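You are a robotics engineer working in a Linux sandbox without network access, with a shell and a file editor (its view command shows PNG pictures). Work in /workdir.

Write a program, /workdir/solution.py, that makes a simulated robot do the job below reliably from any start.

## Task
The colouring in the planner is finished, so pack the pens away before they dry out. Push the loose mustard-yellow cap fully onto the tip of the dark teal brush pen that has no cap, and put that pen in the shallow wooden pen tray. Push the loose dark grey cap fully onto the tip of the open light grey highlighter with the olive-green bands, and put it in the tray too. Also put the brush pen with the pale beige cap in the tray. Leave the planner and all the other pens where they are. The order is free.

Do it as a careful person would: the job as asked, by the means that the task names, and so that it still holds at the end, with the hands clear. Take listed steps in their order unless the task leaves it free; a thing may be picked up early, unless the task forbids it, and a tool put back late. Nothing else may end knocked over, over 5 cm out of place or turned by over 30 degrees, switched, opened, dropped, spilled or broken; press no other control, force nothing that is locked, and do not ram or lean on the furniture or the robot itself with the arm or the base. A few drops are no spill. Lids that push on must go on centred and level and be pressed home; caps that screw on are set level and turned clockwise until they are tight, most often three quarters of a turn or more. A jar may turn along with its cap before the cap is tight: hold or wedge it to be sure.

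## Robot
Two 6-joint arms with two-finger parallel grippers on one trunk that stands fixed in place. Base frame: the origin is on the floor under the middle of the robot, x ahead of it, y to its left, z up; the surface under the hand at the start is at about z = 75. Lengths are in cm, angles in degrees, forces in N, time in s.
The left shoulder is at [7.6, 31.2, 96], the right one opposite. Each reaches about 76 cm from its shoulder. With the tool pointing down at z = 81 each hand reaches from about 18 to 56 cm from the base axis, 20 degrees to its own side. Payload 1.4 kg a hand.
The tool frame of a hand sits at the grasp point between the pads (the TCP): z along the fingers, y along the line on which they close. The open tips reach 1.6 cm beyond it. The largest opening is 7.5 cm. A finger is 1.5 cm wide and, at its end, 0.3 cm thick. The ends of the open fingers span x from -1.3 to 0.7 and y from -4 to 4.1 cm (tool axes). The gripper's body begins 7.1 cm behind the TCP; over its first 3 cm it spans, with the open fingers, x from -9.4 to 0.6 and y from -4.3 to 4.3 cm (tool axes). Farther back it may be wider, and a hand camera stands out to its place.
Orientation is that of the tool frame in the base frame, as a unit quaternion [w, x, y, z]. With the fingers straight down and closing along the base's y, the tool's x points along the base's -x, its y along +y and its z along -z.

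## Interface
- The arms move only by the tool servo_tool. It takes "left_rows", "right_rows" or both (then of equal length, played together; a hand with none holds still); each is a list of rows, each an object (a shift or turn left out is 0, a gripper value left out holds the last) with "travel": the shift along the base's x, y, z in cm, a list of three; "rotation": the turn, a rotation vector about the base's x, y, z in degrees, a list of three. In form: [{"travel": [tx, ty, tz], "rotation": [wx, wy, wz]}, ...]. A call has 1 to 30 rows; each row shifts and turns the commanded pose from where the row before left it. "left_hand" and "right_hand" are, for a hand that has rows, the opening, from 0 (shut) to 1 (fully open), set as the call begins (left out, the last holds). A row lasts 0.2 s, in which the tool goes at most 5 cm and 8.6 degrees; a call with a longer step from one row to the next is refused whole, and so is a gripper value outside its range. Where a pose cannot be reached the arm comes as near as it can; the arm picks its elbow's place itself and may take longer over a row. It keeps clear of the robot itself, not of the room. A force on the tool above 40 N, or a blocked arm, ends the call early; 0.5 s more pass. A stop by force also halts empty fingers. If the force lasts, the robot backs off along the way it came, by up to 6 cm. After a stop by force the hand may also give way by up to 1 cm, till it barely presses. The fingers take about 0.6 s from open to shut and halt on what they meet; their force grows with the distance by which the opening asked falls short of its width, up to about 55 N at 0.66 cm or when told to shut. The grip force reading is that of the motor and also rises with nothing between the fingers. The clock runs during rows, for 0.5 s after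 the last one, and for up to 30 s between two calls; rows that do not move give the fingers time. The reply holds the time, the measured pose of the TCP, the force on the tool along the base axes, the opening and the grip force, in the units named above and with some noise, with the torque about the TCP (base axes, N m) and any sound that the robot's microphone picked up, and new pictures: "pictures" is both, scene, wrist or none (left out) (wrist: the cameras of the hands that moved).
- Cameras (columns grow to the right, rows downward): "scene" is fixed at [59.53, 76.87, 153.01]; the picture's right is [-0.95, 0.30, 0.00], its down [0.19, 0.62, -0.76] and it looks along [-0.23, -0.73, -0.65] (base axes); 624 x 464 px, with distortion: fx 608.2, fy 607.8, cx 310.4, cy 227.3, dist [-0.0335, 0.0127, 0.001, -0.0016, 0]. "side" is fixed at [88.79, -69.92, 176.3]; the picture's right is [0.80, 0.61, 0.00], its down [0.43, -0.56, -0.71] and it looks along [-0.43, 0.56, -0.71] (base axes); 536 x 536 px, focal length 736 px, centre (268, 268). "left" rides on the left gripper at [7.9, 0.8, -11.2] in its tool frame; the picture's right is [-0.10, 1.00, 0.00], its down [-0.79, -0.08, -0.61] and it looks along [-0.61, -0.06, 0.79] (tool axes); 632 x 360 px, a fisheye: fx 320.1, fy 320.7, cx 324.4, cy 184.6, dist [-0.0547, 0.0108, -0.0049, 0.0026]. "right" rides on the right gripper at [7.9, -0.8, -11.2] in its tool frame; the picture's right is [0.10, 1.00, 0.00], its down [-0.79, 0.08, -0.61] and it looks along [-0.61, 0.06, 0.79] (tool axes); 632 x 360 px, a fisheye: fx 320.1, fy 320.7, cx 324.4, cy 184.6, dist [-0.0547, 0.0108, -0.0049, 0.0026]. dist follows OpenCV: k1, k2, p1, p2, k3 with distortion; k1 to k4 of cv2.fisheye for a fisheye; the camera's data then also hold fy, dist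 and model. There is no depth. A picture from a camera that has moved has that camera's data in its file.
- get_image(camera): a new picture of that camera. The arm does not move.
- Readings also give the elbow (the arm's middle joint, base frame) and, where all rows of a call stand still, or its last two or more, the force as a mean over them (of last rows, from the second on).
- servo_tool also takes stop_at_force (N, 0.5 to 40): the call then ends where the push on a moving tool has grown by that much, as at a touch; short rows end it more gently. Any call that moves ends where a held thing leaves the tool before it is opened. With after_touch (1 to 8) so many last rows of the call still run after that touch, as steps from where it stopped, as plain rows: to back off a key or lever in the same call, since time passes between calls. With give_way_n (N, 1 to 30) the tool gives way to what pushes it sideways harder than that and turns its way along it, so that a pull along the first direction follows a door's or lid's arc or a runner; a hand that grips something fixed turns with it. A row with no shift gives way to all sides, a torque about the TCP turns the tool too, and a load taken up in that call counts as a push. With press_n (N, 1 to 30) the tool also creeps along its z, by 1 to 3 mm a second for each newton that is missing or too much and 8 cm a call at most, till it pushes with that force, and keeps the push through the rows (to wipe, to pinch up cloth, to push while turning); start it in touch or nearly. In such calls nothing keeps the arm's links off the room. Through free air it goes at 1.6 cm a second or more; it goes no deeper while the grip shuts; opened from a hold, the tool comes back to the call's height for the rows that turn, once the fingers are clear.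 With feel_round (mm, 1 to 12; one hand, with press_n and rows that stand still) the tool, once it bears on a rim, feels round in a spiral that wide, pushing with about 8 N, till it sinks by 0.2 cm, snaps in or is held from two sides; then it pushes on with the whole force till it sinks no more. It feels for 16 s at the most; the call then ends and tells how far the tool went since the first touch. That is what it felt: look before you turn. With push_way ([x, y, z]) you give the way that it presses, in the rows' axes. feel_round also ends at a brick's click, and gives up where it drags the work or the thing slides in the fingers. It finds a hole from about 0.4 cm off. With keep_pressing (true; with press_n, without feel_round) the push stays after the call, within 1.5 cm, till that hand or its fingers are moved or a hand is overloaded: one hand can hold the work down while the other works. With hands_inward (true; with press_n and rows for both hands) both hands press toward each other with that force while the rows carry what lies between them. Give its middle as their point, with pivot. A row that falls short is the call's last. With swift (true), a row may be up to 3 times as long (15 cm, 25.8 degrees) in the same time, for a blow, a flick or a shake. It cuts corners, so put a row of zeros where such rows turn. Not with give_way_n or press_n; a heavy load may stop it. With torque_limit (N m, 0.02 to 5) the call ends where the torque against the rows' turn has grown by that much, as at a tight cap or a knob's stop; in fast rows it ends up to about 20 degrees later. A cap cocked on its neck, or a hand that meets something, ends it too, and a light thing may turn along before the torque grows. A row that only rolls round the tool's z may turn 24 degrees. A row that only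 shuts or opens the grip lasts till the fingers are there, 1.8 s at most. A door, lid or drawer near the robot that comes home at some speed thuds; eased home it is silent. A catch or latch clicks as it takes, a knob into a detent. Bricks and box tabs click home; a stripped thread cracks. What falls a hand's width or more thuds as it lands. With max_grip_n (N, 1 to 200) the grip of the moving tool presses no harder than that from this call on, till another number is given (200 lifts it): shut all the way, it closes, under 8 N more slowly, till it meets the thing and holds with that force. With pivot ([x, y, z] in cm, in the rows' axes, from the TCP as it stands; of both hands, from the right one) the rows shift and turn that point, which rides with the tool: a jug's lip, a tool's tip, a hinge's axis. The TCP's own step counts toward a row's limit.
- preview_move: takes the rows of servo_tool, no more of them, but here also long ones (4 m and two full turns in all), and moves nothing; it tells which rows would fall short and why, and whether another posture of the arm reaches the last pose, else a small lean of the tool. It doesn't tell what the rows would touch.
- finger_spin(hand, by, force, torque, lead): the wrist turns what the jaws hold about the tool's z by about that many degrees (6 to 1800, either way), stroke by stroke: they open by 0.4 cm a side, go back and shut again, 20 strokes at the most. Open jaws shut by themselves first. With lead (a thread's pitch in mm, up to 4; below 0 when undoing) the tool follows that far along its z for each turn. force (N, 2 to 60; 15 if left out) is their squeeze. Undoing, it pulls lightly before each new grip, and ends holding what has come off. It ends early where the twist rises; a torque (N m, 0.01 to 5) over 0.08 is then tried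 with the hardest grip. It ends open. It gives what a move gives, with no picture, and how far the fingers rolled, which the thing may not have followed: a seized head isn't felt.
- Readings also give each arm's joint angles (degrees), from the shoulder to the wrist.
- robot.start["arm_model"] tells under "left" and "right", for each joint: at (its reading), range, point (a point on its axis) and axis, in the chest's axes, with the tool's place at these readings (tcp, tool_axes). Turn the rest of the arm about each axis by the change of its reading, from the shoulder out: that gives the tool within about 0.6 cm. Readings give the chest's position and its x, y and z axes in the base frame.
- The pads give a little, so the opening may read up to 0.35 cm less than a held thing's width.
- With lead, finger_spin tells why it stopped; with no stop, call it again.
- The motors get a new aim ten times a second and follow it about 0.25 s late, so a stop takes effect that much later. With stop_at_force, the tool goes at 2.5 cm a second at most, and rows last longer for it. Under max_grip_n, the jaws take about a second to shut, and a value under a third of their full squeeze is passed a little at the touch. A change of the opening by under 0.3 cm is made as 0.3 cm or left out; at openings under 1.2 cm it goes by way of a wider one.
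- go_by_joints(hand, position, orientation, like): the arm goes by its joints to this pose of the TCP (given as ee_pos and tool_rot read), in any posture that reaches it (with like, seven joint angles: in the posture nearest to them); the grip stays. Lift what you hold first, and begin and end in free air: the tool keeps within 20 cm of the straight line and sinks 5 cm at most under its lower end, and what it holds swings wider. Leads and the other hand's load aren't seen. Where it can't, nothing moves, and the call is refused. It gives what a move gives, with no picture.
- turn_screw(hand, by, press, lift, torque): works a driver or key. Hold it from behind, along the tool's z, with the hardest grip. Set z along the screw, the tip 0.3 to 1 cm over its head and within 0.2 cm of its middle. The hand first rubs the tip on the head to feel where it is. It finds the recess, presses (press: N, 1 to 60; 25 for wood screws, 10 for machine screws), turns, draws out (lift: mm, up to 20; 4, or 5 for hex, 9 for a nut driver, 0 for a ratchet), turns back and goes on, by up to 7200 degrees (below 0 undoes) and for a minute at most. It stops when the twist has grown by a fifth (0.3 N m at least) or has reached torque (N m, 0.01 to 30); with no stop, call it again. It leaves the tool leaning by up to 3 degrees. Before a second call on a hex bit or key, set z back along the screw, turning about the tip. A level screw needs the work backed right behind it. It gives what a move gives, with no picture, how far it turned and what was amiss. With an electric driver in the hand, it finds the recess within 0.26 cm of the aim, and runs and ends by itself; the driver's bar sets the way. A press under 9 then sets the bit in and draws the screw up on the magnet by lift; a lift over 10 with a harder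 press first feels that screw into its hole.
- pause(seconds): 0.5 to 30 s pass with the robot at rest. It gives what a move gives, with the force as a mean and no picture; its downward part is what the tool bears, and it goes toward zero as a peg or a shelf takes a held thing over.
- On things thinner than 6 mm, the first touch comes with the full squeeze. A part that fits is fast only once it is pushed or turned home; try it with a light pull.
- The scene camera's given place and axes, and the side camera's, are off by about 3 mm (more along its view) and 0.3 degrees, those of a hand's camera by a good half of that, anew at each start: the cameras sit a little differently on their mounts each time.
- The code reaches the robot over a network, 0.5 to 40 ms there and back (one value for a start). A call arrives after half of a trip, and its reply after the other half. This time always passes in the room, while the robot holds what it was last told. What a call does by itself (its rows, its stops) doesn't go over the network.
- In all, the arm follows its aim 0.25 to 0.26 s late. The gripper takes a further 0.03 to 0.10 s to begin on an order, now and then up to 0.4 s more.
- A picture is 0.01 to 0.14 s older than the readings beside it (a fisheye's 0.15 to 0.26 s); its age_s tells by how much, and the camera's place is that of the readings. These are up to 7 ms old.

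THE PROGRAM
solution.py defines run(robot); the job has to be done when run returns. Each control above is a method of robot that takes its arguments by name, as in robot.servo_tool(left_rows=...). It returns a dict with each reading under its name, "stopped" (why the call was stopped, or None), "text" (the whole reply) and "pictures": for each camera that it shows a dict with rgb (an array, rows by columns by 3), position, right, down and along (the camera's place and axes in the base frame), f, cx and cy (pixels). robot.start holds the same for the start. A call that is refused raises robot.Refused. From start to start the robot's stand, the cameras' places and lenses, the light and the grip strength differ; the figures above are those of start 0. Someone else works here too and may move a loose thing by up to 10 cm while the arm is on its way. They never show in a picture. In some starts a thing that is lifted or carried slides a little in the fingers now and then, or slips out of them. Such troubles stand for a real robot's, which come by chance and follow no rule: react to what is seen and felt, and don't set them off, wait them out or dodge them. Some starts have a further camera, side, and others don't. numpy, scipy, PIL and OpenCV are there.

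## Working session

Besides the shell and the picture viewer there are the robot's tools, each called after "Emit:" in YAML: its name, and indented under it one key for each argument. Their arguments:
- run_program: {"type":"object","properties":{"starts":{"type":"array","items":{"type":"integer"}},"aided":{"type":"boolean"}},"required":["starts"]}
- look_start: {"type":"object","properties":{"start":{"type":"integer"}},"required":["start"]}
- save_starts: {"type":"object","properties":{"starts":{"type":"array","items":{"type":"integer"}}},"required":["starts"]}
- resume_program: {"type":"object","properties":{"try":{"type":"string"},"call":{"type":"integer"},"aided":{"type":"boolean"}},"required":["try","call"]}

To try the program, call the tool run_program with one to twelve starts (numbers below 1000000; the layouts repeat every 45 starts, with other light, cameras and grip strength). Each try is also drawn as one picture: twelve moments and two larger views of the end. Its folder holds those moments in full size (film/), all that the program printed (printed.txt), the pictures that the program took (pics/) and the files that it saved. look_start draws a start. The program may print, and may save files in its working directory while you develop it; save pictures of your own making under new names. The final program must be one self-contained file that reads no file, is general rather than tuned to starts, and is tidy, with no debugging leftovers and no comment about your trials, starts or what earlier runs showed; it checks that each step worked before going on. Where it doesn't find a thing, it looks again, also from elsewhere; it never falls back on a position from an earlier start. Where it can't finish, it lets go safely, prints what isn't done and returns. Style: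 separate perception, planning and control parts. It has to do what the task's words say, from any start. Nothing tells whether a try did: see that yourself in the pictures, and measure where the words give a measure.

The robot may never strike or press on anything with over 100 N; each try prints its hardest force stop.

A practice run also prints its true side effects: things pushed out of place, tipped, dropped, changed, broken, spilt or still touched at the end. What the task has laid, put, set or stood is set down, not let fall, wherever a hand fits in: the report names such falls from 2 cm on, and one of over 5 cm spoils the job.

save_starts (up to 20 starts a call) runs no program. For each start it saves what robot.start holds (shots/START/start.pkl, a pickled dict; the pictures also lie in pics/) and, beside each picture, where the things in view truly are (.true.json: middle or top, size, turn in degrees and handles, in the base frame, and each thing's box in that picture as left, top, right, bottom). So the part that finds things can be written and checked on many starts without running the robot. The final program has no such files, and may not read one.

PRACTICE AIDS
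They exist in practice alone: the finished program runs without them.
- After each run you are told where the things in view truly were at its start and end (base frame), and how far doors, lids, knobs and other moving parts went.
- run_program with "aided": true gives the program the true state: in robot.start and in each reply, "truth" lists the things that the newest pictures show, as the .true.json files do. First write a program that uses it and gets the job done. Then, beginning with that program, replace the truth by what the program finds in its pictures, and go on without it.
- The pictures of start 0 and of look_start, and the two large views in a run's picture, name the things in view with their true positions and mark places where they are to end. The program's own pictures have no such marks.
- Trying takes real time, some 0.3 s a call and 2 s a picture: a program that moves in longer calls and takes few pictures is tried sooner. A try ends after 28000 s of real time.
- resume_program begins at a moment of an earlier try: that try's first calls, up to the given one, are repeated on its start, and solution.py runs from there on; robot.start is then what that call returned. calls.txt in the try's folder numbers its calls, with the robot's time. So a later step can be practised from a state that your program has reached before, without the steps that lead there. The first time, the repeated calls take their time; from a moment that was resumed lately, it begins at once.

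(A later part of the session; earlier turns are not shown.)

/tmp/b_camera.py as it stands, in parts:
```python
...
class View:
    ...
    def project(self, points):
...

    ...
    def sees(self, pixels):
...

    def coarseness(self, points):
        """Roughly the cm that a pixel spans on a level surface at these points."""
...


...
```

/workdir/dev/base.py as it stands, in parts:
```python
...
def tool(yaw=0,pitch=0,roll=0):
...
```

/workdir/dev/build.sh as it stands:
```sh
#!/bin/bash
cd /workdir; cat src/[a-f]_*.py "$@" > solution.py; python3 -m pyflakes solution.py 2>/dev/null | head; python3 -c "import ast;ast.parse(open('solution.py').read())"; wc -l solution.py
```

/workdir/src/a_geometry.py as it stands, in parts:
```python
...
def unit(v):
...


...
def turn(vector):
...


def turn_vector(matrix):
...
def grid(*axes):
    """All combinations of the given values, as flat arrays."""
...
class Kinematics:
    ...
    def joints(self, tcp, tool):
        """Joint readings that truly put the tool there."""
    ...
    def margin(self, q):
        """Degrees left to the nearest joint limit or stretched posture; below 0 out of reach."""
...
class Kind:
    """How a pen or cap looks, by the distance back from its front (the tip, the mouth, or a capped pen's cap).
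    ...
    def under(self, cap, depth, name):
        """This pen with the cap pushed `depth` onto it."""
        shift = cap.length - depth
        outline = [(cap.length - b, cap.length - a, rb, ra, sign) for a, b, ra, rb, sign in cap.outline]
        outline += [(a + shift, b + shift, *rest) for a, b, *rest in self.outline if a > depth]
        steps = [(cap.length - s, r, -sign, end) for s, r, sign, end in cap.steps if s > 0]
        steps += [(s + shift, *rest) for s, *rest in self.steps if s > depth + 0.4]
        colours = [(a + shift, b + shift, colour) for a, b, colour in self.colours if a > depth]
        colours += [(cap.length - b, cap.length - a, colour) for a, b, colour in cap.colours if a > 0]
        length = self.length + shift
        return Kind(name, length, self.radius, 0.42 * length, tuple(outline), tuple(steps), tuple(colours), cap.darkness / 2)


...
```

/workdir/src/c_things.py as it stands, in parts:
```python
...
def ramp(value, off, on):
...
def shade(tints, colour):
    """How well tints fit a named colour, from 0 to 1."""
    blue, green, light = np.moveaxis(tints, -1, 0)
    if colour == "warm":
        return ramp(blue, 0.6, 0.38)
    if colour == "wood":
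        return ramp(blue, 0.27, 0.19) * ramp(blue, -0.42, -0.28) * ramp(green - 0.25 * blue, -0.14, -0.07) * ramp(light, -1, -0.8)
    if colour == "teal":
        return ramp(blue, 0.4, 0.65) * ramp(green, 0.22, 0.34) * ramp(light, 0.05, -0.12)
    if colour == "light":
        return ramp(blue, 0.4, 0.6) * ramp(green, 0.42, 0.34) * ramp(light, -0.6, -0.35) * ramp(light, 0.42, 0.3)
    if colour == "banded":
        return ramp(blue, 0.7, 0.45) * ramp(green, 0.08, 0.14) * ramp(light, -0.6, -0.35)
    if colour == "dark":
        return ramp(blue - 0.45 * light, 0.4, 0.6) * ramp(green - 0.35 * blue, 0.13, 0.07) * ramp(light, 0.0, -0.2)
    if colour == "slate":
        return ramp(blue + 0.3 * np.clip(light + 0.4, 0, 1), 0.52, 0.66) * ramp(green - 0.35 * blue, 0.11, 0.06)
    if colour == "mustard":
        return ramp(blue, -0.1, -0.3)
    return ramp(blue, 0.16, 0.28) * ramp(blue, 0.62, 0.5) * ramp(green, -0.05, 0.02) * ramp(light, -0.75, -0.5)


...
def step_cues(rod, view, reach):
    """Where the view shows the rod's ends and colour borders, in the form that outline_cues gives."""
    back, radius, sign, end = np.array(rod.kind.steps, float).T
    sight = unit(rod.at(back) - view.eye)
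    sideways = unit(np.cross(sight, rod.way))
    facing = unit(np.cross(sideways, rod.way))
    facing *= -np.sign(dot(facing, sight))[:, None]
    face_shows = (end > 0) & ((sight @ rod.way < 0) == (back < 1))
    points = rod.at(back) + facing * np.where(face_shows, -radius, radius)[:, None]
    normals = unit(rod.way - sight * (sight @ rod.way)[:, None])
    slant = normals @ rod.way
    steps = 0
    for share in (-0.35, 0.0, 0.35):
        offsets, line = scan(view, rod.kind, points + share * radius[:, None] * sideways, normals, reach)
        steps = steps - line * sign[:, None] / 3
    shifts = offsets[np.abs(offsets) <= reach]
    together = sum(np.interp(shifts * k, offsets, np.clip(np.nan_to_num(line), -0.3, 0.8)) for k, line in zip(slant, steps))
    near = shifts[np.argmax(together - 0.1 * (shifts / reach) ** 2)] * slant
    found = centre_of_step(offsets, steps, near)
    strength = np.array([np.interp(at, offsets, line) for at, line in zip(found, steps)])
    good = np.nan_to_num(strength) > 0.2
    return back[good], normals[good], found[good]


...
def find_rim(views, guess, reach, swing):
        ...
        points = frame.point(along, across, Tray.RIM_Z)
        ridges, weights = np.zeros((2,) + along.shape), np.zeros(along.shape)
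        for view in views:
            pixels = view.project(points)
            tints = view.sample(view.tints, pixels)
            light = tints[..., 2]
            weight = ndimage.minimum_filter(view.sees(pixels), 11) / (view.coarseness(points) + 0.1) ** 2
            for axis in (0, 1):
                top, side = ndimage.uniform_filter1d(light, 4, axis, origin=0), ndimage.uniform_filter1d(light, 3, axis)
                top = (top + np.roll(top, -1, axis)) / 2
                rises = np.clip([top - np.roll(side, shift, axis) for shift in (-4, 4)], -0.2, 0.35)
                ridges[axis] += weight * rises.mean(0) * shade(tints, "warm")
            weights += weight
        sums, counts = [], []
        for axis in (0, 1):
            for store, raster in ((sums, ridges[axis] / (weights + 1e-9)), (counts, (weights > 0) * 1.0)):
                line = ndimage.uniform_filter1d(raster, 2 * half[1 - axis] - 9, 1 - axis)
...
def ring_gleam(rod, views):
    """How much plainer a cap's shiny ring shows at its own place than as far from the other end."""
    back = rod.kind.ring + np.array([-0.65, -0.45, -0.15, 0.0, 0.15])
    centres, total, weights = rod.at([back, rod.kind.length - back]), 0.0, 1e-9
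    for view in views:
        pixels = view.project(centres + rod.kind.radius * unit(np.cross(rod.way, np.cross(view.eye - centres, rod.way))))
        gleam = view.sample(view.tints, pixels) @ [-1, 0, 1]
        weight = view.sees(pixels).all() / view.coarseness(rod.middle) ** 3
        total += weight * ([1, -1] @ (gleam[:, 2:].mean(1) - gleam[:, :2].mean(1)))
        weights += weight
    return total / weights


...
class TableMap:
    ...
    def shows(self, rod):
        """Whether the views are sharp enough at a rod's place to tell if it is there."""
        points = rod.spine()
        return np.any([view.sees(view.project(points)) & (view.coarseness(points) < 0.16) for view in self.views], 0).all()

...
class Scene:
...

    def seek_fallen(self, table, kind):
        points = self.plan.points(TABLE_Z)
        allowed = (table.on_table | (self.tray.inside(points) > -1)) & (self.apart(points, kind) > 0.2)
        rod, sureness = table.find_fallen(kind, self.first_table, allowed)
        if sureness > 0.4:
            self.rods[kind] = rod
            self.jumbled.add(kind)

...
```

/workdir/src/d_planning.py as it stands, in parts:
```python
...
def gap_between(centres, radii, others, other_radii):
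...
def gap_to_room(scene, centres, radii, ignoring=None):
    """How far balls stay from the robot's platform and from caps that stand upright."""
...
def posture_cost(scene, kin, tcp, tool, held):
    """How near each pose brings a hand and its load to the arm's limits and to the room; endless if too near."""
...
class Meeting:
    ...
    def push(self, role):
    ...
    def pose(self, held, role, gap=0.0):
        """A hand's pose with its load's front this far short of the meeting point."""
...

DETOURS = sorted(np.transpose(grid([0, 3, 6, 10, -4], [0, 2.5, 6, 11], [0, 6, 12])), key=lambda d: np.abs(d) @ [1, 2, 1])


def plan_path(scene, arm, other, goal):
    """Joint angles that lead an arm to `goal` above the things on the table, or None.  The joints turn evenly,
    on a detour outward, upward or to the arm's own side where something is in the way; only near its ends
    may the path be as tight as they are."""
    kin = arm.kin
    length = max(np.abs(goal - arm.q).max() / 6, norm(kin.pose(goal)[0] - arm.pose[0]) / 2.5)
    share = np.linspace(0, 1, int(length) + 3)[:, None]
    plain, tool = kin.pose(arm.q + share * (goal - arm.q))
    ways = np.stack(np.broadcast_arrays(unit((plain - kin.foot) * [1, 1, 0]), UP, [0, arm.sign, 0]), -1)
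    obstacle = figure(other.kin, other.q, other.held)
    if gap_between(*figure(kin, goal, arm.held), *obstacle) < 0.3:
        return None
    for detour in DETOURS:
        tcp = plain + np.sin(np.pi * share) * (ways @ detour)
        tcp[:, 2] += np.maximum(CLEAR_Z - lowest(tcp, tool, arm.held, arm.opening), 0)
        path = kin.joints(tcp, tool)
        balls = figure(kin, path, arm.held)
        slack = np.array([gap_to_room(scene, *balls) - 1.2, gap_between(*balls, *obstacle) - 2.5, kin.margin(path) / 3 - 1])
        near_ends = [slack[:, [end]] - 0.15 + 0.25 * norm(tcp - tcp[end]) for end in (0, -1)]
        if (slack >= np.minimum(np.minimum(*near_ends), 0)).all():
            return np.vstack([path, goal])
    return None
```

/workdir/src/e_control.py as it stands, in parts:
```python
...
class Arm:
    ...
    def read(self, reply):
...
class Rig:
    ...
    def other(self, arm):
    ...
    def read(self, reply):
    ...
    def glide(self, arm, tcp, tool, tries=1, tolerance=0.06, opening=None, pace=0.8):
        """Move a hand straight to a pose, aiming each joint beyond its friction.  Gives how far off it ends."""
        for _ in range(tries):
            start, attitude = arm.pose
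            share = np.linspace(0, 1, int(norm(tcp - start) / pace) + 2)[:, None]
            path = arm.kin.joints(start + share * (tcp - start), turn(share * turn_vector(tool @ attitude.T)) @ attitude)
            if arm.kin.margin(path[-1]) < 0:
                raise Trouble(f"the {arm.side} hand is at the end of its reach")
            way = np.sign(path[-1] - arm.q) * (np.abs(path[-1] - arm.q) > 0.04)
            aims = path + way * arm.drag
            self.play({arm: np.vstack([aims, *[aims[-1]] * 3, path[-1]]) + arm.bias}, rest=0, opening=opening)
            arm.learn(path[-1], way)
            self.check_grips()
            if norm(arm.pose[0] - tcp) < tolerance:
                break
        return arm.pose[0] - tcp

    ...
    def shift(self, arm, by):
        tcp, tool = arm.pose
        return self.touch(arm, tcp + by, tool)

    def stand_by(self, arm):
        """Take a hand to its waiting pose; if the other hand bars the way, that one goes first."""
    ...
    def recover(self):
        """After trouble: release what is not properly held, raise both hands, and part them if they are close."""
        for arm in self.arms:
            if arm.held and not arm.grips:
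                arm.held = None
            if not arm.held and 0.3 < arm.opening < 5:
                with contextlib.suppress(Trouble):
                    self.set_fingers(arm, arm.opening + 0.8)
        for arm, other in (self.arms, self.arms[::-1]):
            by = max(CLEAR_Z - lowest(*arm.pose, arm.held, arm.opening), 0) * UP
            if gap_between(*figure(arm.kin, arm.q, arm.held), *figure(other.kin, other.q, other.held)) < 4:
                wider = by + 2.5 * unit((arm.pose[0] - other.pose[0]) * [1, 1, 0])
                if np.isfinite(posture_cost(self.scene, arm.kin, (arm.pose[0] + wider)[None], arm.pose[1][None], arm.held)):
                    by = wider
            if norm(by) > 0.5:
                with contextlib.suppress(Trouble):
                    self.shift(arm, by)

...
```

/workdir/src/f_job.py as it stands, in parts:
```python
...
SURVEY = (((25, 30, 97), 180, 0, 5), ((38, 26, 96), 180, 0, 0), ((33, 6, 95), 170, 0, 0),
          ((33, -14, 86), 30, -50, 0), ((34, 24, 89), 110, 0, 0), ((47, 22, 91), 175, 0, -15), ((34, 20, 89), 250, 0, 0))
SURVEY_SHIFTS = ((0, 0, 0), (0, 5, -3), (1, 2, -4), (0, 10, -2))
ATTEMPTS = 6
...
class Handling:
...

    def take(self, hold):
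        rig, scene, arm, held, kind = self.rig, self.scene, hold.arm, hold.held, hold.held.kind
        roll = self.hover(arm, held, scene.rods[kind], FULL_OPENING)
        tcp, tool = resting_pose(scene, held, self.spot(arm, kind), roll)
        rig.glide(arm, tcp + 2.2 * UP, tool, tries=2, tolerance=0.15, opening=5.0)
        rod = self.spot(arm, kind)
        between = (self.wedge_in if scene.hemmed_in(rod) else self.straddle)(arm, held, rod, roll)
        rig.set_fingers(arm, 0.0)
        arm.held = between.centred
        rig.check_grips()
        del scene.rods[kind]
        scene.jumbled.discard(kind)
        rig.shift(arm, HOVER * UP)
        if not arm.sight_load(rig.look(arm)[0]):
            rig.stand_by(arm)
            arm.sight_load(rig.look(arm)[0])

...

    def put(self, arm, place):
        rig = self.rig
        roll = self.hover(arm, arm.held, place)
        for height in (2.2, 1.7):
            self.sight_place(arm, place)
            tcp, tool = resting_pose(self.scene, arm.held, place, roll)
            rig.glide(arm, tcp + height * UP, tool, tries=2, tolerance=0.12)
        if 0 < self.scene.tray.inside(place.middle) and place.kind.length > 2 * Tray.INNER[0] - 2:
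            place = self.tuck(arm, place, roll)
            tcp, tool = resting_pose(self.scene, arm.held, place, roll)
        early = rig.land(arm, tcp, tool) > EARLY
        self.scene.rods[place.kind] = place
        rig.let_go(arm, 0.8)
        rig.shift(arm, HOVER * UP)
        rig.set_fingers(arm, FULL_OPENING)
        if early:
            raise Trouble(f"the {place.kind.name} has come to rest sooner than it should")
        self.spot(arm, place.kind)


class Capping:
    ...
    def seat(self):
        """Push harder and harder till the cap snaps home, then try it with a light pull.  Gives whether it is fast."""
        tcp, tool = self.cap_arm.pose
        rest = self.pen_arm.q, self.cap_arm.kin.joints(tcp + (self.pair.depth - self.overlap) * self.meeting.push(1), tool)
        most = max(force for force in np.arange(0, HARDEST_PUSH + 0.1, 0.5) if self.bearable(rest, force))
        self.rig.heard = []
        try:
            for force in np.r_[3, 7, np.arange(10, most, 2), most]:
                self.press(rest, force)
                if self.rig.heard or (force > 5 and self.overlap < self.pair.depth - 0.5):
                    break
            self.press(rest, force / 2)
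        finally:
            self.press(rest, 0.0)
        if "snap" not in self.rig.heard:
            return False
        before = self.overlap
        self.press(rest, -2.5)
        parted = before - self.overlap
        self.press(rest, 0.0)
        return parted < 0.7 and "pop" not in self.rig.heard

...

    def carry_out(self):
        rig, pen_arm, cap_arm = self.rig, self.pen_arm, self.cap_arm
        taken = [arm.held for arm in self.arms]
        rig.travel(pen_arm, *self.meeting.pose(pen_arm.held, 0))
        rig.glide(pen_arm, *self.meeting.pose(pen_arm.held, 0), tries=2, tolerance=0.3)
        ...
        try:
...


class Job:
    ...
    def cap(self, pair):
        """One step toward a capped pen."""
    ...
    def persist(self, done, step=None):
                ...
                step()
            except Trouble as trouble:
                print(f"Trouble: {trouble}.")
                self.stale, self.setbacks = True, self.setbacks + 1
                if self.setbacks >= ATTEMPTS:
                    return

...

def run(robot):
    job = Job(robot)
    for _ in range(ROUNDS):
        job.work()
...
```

```bash
cd /workdir; cp -r src old/src_024; python3 - <<'EOF'
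import re
def sub(path, old, new):
    s = open(path).read()
    assert s.count(old) == 1, (path, old, s.count(old))
    open(path, "w").write(s.replace(old, new))

A, C, D, E, F = ("src/" + n for n in ("a_geometry.py", "c_things.py", "d_planning.py", "e_control.py", "f_job.py"))
sub(A, '''        return Kind(name, length, self.radius, 0.42 * length, tuple(outline), tuple(steps), tuple(colours), cap.darkness / 2)''',
'''        return Kind(name, length, self.radius, 0.42 * length, tuple(outline), tuple(steps), tuple(colours),
                    cap.darkness / 2)''')
sub(C, '''        return ramp(blue, 0.27, 0.19) * ramp(blue, -0.42, -0.28) * ramp(green - 0.25 * blue, -0.14, -0.07) * ramp(light, -1, -0.8)''',
'''        return (ramp(blue, 0.27, 0.19) * ramp(blue, -0.42, -0.28) * ramp(green - 0.25 * blue, -0.14, -0.07)
                * ramp(light, -1, -0.8))''')
sub(C, '''    together = sum(np.interp(shifts * k, offsets, np.clip(np.nan_to_num(line), -0.3, 0.8)) for k, line in zip(slant, steps))''',
'''    together = sum(np.interp(shifts * k, offsets, np.clip(np.nan_to_num(line), -0.3, 0.8))
                   for k, line in zip(slant, steps))''')
sub(C, '''        pixels = view.project(centres + rod.kind.radius * unit(np.cross(rod.way, np.cross(view.eye - centres, rod.way))))
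''', '''        facing = unit(np.cross(rod.way, np.cross(view.eye - centres, rod.way)))
        pixels = view.project(centres + rod.kind.radius * facing)
''')
sub(C, '''        return np.any([view.sees(view.project(points)) & (view.coarseness(points) < 0.16) for view in self.views], 0).all()''',
'''        sharp = [view.sees(view.project(points)) & (view.coarseness(points) < 0.16) for view in self.views]
        return np.any(sharp, 0).all()''')
s = open(C).read(); s = re.sub(r"\btrials\b", "guesses", s); open(C, "w").write(s)
sub(C, '''    def seek_fallen(self, table, kind):
''', '''    def seek_fallen(self, table, kind):
        """Find a cap that does not lie in the open, by its colour."""
''')
sub(C, "top, side = ndimage.uniform_filter1d(light, 4, axis, origin=0), ndimage.uniform_filter1d(light, 3, axis)",
       "top, side = ndimage.uniform_filter1d(light, 4, axis), ndimage.uniform_filter1d(light, 3, axis)")
sub(D, '''DETOURS = sorted(np.transpose(grid([0, 3, 6, 10, -4], [0, 2.5, 6, 11], [0, 6, 12])), key=lambda d: np.abs(d) @ [1, 2, 1])''',
'''DETOURS = sorted(np.transpose(grid([0, 3, 6, 10, -4], [0, 2.5, 6, 11], [0, 6, 12])),
                 key=lambda detour: np.abs(detour) @ [1, 2, 1])''')
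sub(D, '''        slack = np.array([gap_to_room(scene, *balls) - 1.2, gap_between(*balls, *obstacle) - 2.5, kin.margin(path) / 3 - 1])''',
'''        slack = np.array([gap_to_room(scene, *balls) - 1.2, gap_between(*balls, *obstacle) - 2.5,
                          kin.margin(path) / 3 - 1])''')
sub(E, '''            path = arm.kin.joints(start + share * (tcp - start), turn(share * turn_vector(tool @ attitude.T)) @ attitude)
''', '''            attitudes = turn(share * turn_vector(tool @ attitude.T)) @ attitude
            path = arm.kin.joints(start + share * (tcp - start), attitudes)
''')
sub(E, '''                wider = by + 2.5 * unit((arm.pose[0] - other.pose[0]) * [1, 1, 0])
                if np.isfinite(posture_cost(self.scene, arm.kin, (arm.pose[0] + wider)[None], arm.pose[1][None], arm.held)):
''', '''                tcp, tool = arm.pose
                wider = by + 2.5 * unit((tcp - other.pose[0]) * [1, 1, 0])
                if np.isfinite(posture_cost(self.scene, arm.kin, (tcp + wider)[None], tool[None], arm.held)):
''')
sub(F, '''          ((33, -14, 86), 30, -50, 0), ((34, 24, 89), 110, 0, 0), ((47, 22, 91), 175, 0, -15), ((34, 20, 89), 250, 0, 0))''',
'''          ((33, -14, 86), 30, -50, 0), ((34, 24, 89), 110, 0, 0), ((47, 22, 91), 175, 0, -15),
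          ((34, 20, 89), 250, 0, 0))''')
sub(F, '''        rest = self.pen_arm.q, self.cap_arm.kin.joints(tcp + (self.pair.depth - self.overlap) * self.meeting.push(1), tool)
''', '''        home = tcp + (self.pair.depth - self.overlap) * self.meeting.push(1)
        rest = self.pen_arm.q, self.cap_arm.kin.joints(home, tool)
''')
sub(F, '''    def take(self, hold):
''', '''    def take(self, hold):
        """Pick a resting thing up with this hold, and see how it sits in the hand."""
''')
sub(F, '''    def put(self, arm, place):
''', '''    def put(self, arm, place):
        """Set a hand's load down at a place, and see that it lies there."""
''')
sub(F, '''    def carry_out(self):
''', '''    def carry_out(self):
        """Bring pen and cap together, push the cap home, and take the cap's hand away."""
''')
sub(F, '''def run(robot):
''', '''def run(robot):
    """Do the job, and say what is left undone, if anything."""
''')
EOF
awk 'length>120{print FILENAME": "FNR}' src/*.py; grep -n -i -E "trial|start [0-9]|earlier|debug|truth" src/*.py; cat dev/dry.py | head -80; cat dev/tail.py
```

```text
# dry run: ideal arms, stubbed vision.  dry.py layout [seed with disturbances]
exec(open('/workdir/dev/fake.py').read())
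from types import SimpleNamespace as NS
RUNS=('010_start0','010_start5','010_start6','010_start7')
class World:
    Refused=RuntimeError
    def __init__(s,layout,seed):
        run=RUNS[layout]; fn=f'/workdir/out/start_{run}.pkl'
        if not os.path.exists(fn): pickle.dump({k:v for k,v in pickle.load(open(f'/workdir/runs/{run}/log.pkl','rb'))[0][2].items() if k!='pictures'},open(fn,'wb'))
        s.start=pickle.load(open(fn,'rb')); m,h,e,R,s.bare,sp=pickle.load(open(f'/workdir/out/scene_{run}.pkl','rb'))
        s.tray=Tray(m,h,e); s.rods={KINDS[n]:Rod(KINDS[n],*v) for n,v in R.items()}; s.arms={k:Arm(s.start,k) for k in('left','right')}
        s.calls=0; s.rng=np.random.default_rng(seed); s.seed=seed; s.worst={}; s.moves=1 if seed else 0; s.slips=2 if seed else 0
        s.cmd={k:a.kin.chain(a.q)[:2] for k,a in s.arms.items()}
    def note(s,k,v,*x):
        if v<s.worst.get(k,(99,))[0]: s.worst[k]=(round(float(v),2),s.calls,*x)
    def servo_tool(s,**k):
        s.calls+=1; o=dict(stopped=None,text='')
        for side,a in s.arms.items():
            if side+'_hand' in k:
                want=k[side+'_hand']*7.5
                if a.held and want>1.3:
                    r=a.load; z=75+0.5*(s.tray.inside(r.middle)>0)
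                    if r.kind.name in('grey cap','mustard cap') and s.snapped: pass
                    else: s.rods[r.kind]=Rod(r.kind,np.r_[r.front[:2],z],DOWN) if r.standing else Rod(r.kind,np.r_[r.front[:2],z+r.kind.radius],unit(r.way*[1,1,0]))
                    a.held=None; s.snapped=False
                if want==0 and not a.held:
                    for kind,r in list(s.rods.items()):
                        if r.distance(a.pose[0]+a.pose[1][:,2])<0.3: a.held=s.rods.pop(kind).in_hand(*a.pose); a.held=JOB.lasthold.held if JOB.lasthold.held.kind is kind else a.held
                a.opening=max(want,2*a.held.kind.radius if a.held else 0)
            tcp,tool=s.cmd[side]
            for r in k.get(side+'_rows',[]):
                assert norm(np.array(r.get('travel',[0,0,0.])))<5 and norm(np.array(r.get('rotation',[0,0,0.])))<8.6
                if r:
                    tcp=tcp+np.array(r['travel']); tool=turn(r['rotation'])@tool; a.q=a.kin.read_joints(tcp,tool)
                    b=a.kin.body(a.q); o2=s.arms['left' if side=='right' else 'right']
                    g=norm(np.maximum(np.maximum(PLATFORM[0]-b,b-PLATFORM[1]),0))-BODY_RADII; s.note('plat',g.min(),side,int(g.argmin()),b[g.argmin()].round(1),a.pose[0].round(1))
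                    s.note('arms',gap_between(b[3:],BODY_RADII[3:],o2.kin.body(o2.q)[3:],BODY_RADII[3:])); s.note('margin',a.kin.margin(a.q)); s.note('low',lowest(*a.pose,a.held,a.opening)-75)
            s.cmd[side]=tcp,tool
            if a.held and s.slips and len(k.get(side+'_rows',[]))>8 and s.rng.random()<0.06:
                r=a.load; way=unit(r.way*[1,1,0]); r=Rod(r.kind,np.r_[r.front[:2],75+r.kind.radius],way)
                if JOB.scene.room(r.spine(),r.kind).min()>1:
                    print('   SLIP',r.kind.name,r.middle); s.rods[r.kind]=r; a.held=None; a.opening=0; s.slips-=1; o['stopped']='left the tool'
            o[side+'_ee_pos']=tcp; o[side+'_tool_rot']=np.roll(Rotation.from_matrix(tool).as_quat(),1); o[side+'_grip_width']=a.opening
        return o
    snapped=False
DRAG=np.zeros(6)
def look(s,*arms): W.calls+=1; s.check_grips(); return [NS(tcp=a.pose[0],tool=a.pose[1],arm=a,hide_balls=lambda *x:0) for a in arms]
Rig.look=look
calibrate=lambda v:1000
def TableMap(views): return NS(views=views,find_tray=lambda:Tray(W.tray.middle,W.tray.heading,W.tray.edge),find_fallen=lambda *a:(None,0.0),on_table=True,find=lambda k,t:(W.rods.get(k),1.0*(k in W.rods)),shows=lambda r:True,seen=np.ones_like(W.bare),bare=W.bare)
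def recognise(rod,views):
    t=W.rods.get(rod.kind)
    return (t,1.0) if t is not None and norm(t.middle-rod.middle)<1.2 else (rod,0.0)
Scene.settled=lambda s,r,v:r
fit_held=lambda h,v:Fit(h.carried(v.tcp,v.tool),1,np.array([2.]),2)
fit_facing=lambda h,v,o,c:Fit(h.carried(v.tcp,v.tool),1,np.array([2.,2]),0)
Scene.tray_stays=lambda s,v:True; is_bare=lambda v,p:True
def press(s,rest,f,*a):
    W.calls+=1
    if f>=14 and not W.snapped:
        s.rig.heard.append('snap'); W.snapped=True; a=W.arms[s.pen_arm.side]; a.held=Rod(s.pair.capped,a.held.at(s.pair.depth-s.pair.cap.length),a.held.way)
Capping.press=press
def pre(cls,name,f):
    g=getattr(cls,name); setattr(cls,name,lambda *a,**k:(f(*a,**k),g(*a,**k))[1])
def on_take(s,h):
    JOB.lasthold=h; r=s.scene.rods[h.held.kind]; print(W.calls,'take',h.held.kind.name,h.arm.side,f'back {h.held.pad_place:.1f}',h.held.way,'at',r.middle)
    if W.moves and W.rng.random()<0.3:
        for _ in range(50):
            d=direction(W.rng.uniform(0,360))*W.rng.uniform(4,10); m=Rod(r.kind,r.front+d,r.way)
            if s.scene.room(m.spine(),r.kind).min()>1.5 and m.middle[0]<r.middle[0]+3: W.rods[r.kind]=m; W.moves-=1; print('   MOVED',d); break
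pre(Handling,'take',on_take)
_h=Handling.hover
def hov(*a,**k):
    r=_h(*a,**k)
    if r: print('      roll',r)
    return r
Handling.hover=hov
pre(Handling,'put',lambda s,a,p:print(W.calls,'put',a.side,p.middle,heading_of(p.way).round()))
pre(Capping,'carry_out',lambda s:print(W.calls,'meet',s.pen_arm.side,s.meeting.tip,heading_of(s.meeting.way).round(),s.meeting.way[2].round(2),np.array(s.meeting.rolls),[np.abs(a.kin.strain(a.kin.joints(*s.meeting.pose(a.held,r)),15*s.meeting.push(r),s.meeting.tip)).max().round() for r,a in enumerate(s.arms)]))
pre(Job,'work',lambda s:globals().__setitem__('JOB',s))


# ---------------- development only
import pickle, time, traceback
np.set_printoptions(suppress=True, linewidth=200, precision=2)
VERBOSE = 2
_NAMES = {"open brush pen": "ochre brush pen", "mustard cap": "ochre pen cap", "open highlighter": "olive highlighter", "grey cap": "olive highlighter cap",
          "beige-capped pen": "sand brush pen", "capped highlighter": "olive highlighter", "capped brush pen": "ochre brush pen"}
class Rec:
    def __init__(s, robot): s.r = robot; s.start = robot.start; s.log = [('start', {}, robot.start)]; s.Refused = robot.Refused; s.notes = []
    def __getattr__(s, n):
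        f = getattr(s.r, n)
        def g(**k):
            o = f(**k); s.log.append((n, k, o))
            m = [l for l in o['text'].split('\n') if not l.startswith(('left_', 'right_', 'chest', 'time', 'left joints', 'right joints', 'truth', 'Picture', 'picture'))]
            if n == 'servo_tool' and (o.get('stopped') or o.get('heard') or 'reach' in o['text']): say('MSG', o.get('stopped'), o.get('heard'), str(m)[:300])
            return o
        return g
def say(*a, loud=False):
    line = f"[{len(REC.log)-1} t{REC.log[-1][2].get('time', 0):.0f}] " + ' '.join(str(x) for x in a)
    REC.notes.append(line)
    if loud: print(line)
def _truth(name):
    for t in REC.log[-1][2].get('truth', []):
        if t['name'] == _NAMES.get(name, name) and 'centre' in t: return np.array(t['centre']), t.get('yaw'), t.get('tilt')
def _fmt(r): return f"{r.kind.name} mid {r.middle} hd {heading_of(r.way):.1f} rise {np.degrees(np.arcsin(r.way[2])):.1f}"
def _wrap(cls, name, after=None, before=None):
    f = getattr(cls, name) if cls else globals()[name]
    def g(*a, **k):
        if before: before(*a, **k)
        r = f(*a, **k)
        if after: after(r, *a, **k)
        return r
    if cls: setattr(cls, name, g)
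    else: globals()[name] = g
def _snap(tag, job):
    STATES.append((len(REC.log) - 1, tag, pickle.dumps(dict(err=[a.kin.error for a in job.rig.arms], aim=[a.aim for a in job.rig.arms],
        held=[a.held and (a.held.kind.name, a.held.front, a.held.way) for a in job.rig.arms], tray=job.scene.tray and (job.scene.tray.middle, job.scene.tray.heading, job.scene.tray.edge),
        rods={k.name: (r.front, r.way) for k, r in job.scene.rods.items()}, bare=np.packbits(job.scene.bare), capped=[p in job.capped for p in PAIRS]))))
STATES = []
_wrap(Job, '__init__', after=lambda r, job, robot: globals().__setitem__('JOB', job))
_wrap(Job, 'cap', before=lambda job, p: _snap('cap', job)); _wrap(Job, 'pack', before=lambda job, p: _snap('pack', job))
_wrap(Rig, 'look', after=lambda r, *a: _snap('look', JOB))
_wrap(None, 'calibrate', after=lambda r, v: say('calibrated', r))
_wrap(Job, 'survey', after=lambda r, job: say('survey', job.scene.tray, [k.name for k in job.scene.jumbled], *['\n      ' + _fmt(x) for x in job.scene.rods.values()]))
_wrap(Handling, 'take', before=lambda s, h: say('TAKE', h.held.kind.name, h.arm.side, f'back {h.held.pad_place:.1f} way', h.held.way), after=lambda r, s, h: say(' width', h.arm.opening))
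_wrap(Handling, 'put', before=lambda s, a, p: say('PUT', a.side, _fmt(p)))
_wrap(Capping, 'carry_out', before=lambda s: say('MEET', s.pen_arm.side, s.meeting.tip, heading_of(s.meeting.way).round(), s.meeting.way[2].round(2), np.array(s.meeting.rolls)), after=lambda r, s: say('CAPPED'))
_wrap(None, 'recognise', after=lambda r, rod, v: len(v) == 1 and say(' spot', _fmt(r[0]), f'sure {r[1]:.2f}', 'moved', r[0].middle - rod.middle, 'T', _truth(rod.kind.name)))
_wrap(None, 'recognise_patch', after=lambda r, rod, v, *a: len(v) == 1 and say(' patch', _fmt(r[0]), f'sure {r[1]:.2f}', 'moved', r[0].middle - rod.middle, 'T', _truth(rod.kind.name)))
_wrap(Handling, 'wedge_in', before=lambda *a: say(' WEDGE'))
_wrap(Rig, 'land', after=lambda r, *a: say(f'  land {r:.2f}'))
_wrap(None, 'fit_held', after=lambda f, h, v: say(' load', _fmt(f.rod), f'sup {f.support:.2f}', f.lengths, f.anchors, f'back {h.pad_place:.2f}>{f.rod.in_hand(v.tcp, v.tool).pad_place:.2f}', 'T', _truth(f.rod.kind.name)))
_wrap(None, 'fit_facing', after=lambda f, h, v, o, c: say(' face', _fmt(f.rod), f'sup {f.support:.2f}', f.lengths, 'moved', f.rod.in_hand(v.tcp, v.tool).at(1) - h.at(1), f.rod.in_hand(v.tcp, v.tool).way, 'T', _truth(f.rod.kind.name)))
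def _gap(a): p, c = a[0].load, a[1].load; return f'gap {(c.front - p.front) @ p.way:.2f} miss {norm(np.cross(c.front - p.front, p.way)):.2f} skew {angle_between(p.way, -c.way):.1f}'
_wrap(Capping, 'sight', after=lambda r, s: say(' SIGHT', r, _gap(s.arms)))
_wrap(Capping, 'thread', after=lambda r, s: say(' THREADED', r, _gap(s.arms)))
_wrap(Capping, 'cap_pose', before=lambda s, g: VERBOSE > 1 and say(f'   to {g:.2f} from', _gap(s.arms)))
_wrap(Capping, 'seat', after=lambda r, s: say(' SEATED', r))
_wrap(Handling, 'tuck', after=lambda r, s, *a: say(' tucked', _fmt(r)))
_wrap(Rig, 'glide', after=lambda r, s, a, *x, **k: VERBOSE > 1 and say('   glide', a.side, r))
_wrap(Capping, 'press', after=lambda r, s, rest, f, *a: say(f'  press {f:.1f}', _gap(s.arms), s.rig.heard, 'strain', *[np.abs(x.aim - x.q).max().round(1) for x in s.arms], 'lag', *[norm(x.kin.pose(x.aim)[0] - x.pose[0]).round(1) for x in s.arms]))
_wrap(Trouble, '__init__', before=lambda s, t: say('TROUBLE', t))
ROUNDS = 1
_run = run
def run(robot):
    global REC
    REC = Rec(robot); t = time.process_time()
    try: _run(REC)
    except Exception: say(traceback.format_exc(), loud=True)
    finally:
        say('end cpu', round(time.process_time() - t), loud=True)
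        open('notes.txt', 'w').write('\n'.join(REC.notes) + '\n'); pickle.dump(REC.log, open('log.pkl', 'wb')); pickle.dump(STATES, open('states.pkl', 'wb'))
```

```bash
cd /workdir; python3 - <<'EOF'
p="src/f_job.py"; s=open(p).read()
old='''            except Trouble as trouble:
                print(f"Trouble: {trouble}.")
                self.stale, self.setbacks = True, self.setbacks + 1
'''
new='''            except (Trouble, ValueError) as trouble:  # the latter comes from a fit that has nothing to go on
                print(f"Trouble: {trouble}.")
                self.stale, self.setbacks = True, self.setbacks + 1
'''
assert s.count(old)==1; open(p,"w").write(s.replace(old,new))
EOF
dev/build.sh; tail -20 dev/dry.py; head -20 dev/fake.py; time python3 dev/dry.py 0 2>&1 | tail -30
```

```text
2162 solution.py
def pre(cls,name,f):
    g=getattr(cls,name); setattr(cls,name,lambda *a,**k:(f(*a,**k),g(*a,**k))[1])
def on_take(s,h):
    JOB.lasthold=h; r=s.scene.rods[h.held.kind]; print(W.calls,'take',h.held.kind.name,h.arm.side,f'back {h.held.pad_place:.1f}',h.held.way,'at',r.middle)
    if W.moves and W.rng.random()<0.3:
        for _ in range(50):
            d=direction(W.rng.uniform(0,360))*W.rng.uniform(4,10); m=Rod(r.kind,r.front+d,r.way)
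            if s.scene.room(m.spine(),r.kind).min()>1.5 and m.middle[0]<r.middle[0]+3: W.rods[r.kind]=m; W.moves-=1; print('   MOVED',d); break
pre(Handling,'take',on_take)
_h=Handling.hover
def hov(*a,**k):
    r=_h(*a,**k)
    if r: print('      roll',r)
    return r
Handling.hover=hov
pre(Handling,'put',lambda s,a,p:print(W.calls,'put',a.side,p.middle,heading_of(p.way).round()))
pre(Capping,'carry_out',lambda s:print(W.calls,'meet',s.pen_arm.side,s.meeting.tip,heading_of(s.meeting.way).round(),s.meeting.way[2].round(2),np.array(s.meeting.rolls),[np.abs(a.kin.strain(a.kin.joints(*s.meeting.pose(a.held,r)),15*s.meeting.push(r),s.meeting.tip)).max().round() for r,a in enumerate(s.arms)]))
pre(Job,'work',lambda s:globals().__setitem__('JOB',s))
for spec in sys.argv[1:]:
    lay,seed=(list(map(int,spec.split(':')))+[0])[:2]; W=World(lay,seed); t=time.time(); print('== layout',lay,'seed',seed); run(W); print('calls',W.calls,W.worst,'cpu',round(time.time()-t))
exec(open('/workdir/dev/load.py').read())
KINDS={k.name:k for k in(BRUSH_PEN,MUSTARD_CAP,BEIGE_PEN,HIGHLIGHTER,GREY_CAP,PAIRS[0].capped,PAIRS[1].capped)}
def scene_of(run):
    m,h,e,R,bare,sp=pickle.load(open(f'/workdir/out/scene_{run}.pkl','rb'))
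    S=Scene(); S.tray=Tray(m,h,e); S.rods={KINDS[n]:Rod(KINDS[n],*v) for n,v in R.items()}; S.bare=bare; S.spacing=sp
    log,K,V=calibrated(run); A=[Arm(log[0][2],s) for s in K]
    for a in A: a.kin.error=K[a.side].error
    return S,A
== layout 0 seed 0
30 take open highlighter right back 4.3 [1. 0. 0.] at [ 38.54 -22.86  75.59]
39 put right [38.   -6.   76.05] 180.0
49 take grey cap right back 2.9 [0.64 0.   0.77] at [ 44.64 -30.92  76.85]
      roll 90.0
58 take open highlighter left back 4.3 [1. 0. 0.] at [37.99 -6.02 76.05]
68 meet left [31. 24. 82.] -60.0 0.26 [-30. -50.] [np.float64(15.0), np.float64(7.0)]
95 put left [37.8  -6.9  76.05] -180.0
106 take mustard cap left back 4.0 [-1. -0. -0.] at [42.63 28.25 75.59]
115 put left [30.   20.   75.61] -100.0
125 take open brush pen left back 12.6 [-0.98 -0.    0.21] at [54.17 21.17 75.55]
134 put left [46.  26.  75.5] 80.0
144 take mustard cap right back 3.9 [ 0.91  0.   -0.41] at [30.   20.   75.61]
155 take open brush pen left back 4.9 [1. 0. 0.] at [45.99 26.   75.5 ]
166 meet left [34. 15. 82.] 45.0 0.0 [-10. -60.] [np.float64(15.0), np.float64(13.0)]
194 put left [37.8  -4.15 76.  ] -180.0
208 take beige-capped pen left back 9.7 [-0.84 -0.    0.54] at [63.12 15.83 75.61]
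217 put left [37.8  -9.66 76.  ] 0.0
All three pens lie capped in the tray.
calls 261 {'plat': (3.54, 238, 'left', 6, array([22.7, -5.8, 86.4]), array([33., -9., 83.])), 'arms': (2.23, 193), 'margin': (3.32, 1), 'low': (-0.56, 113)} cpu 24
real	0m24.833s
user	0m24.518s
sys	0m0.628s
```

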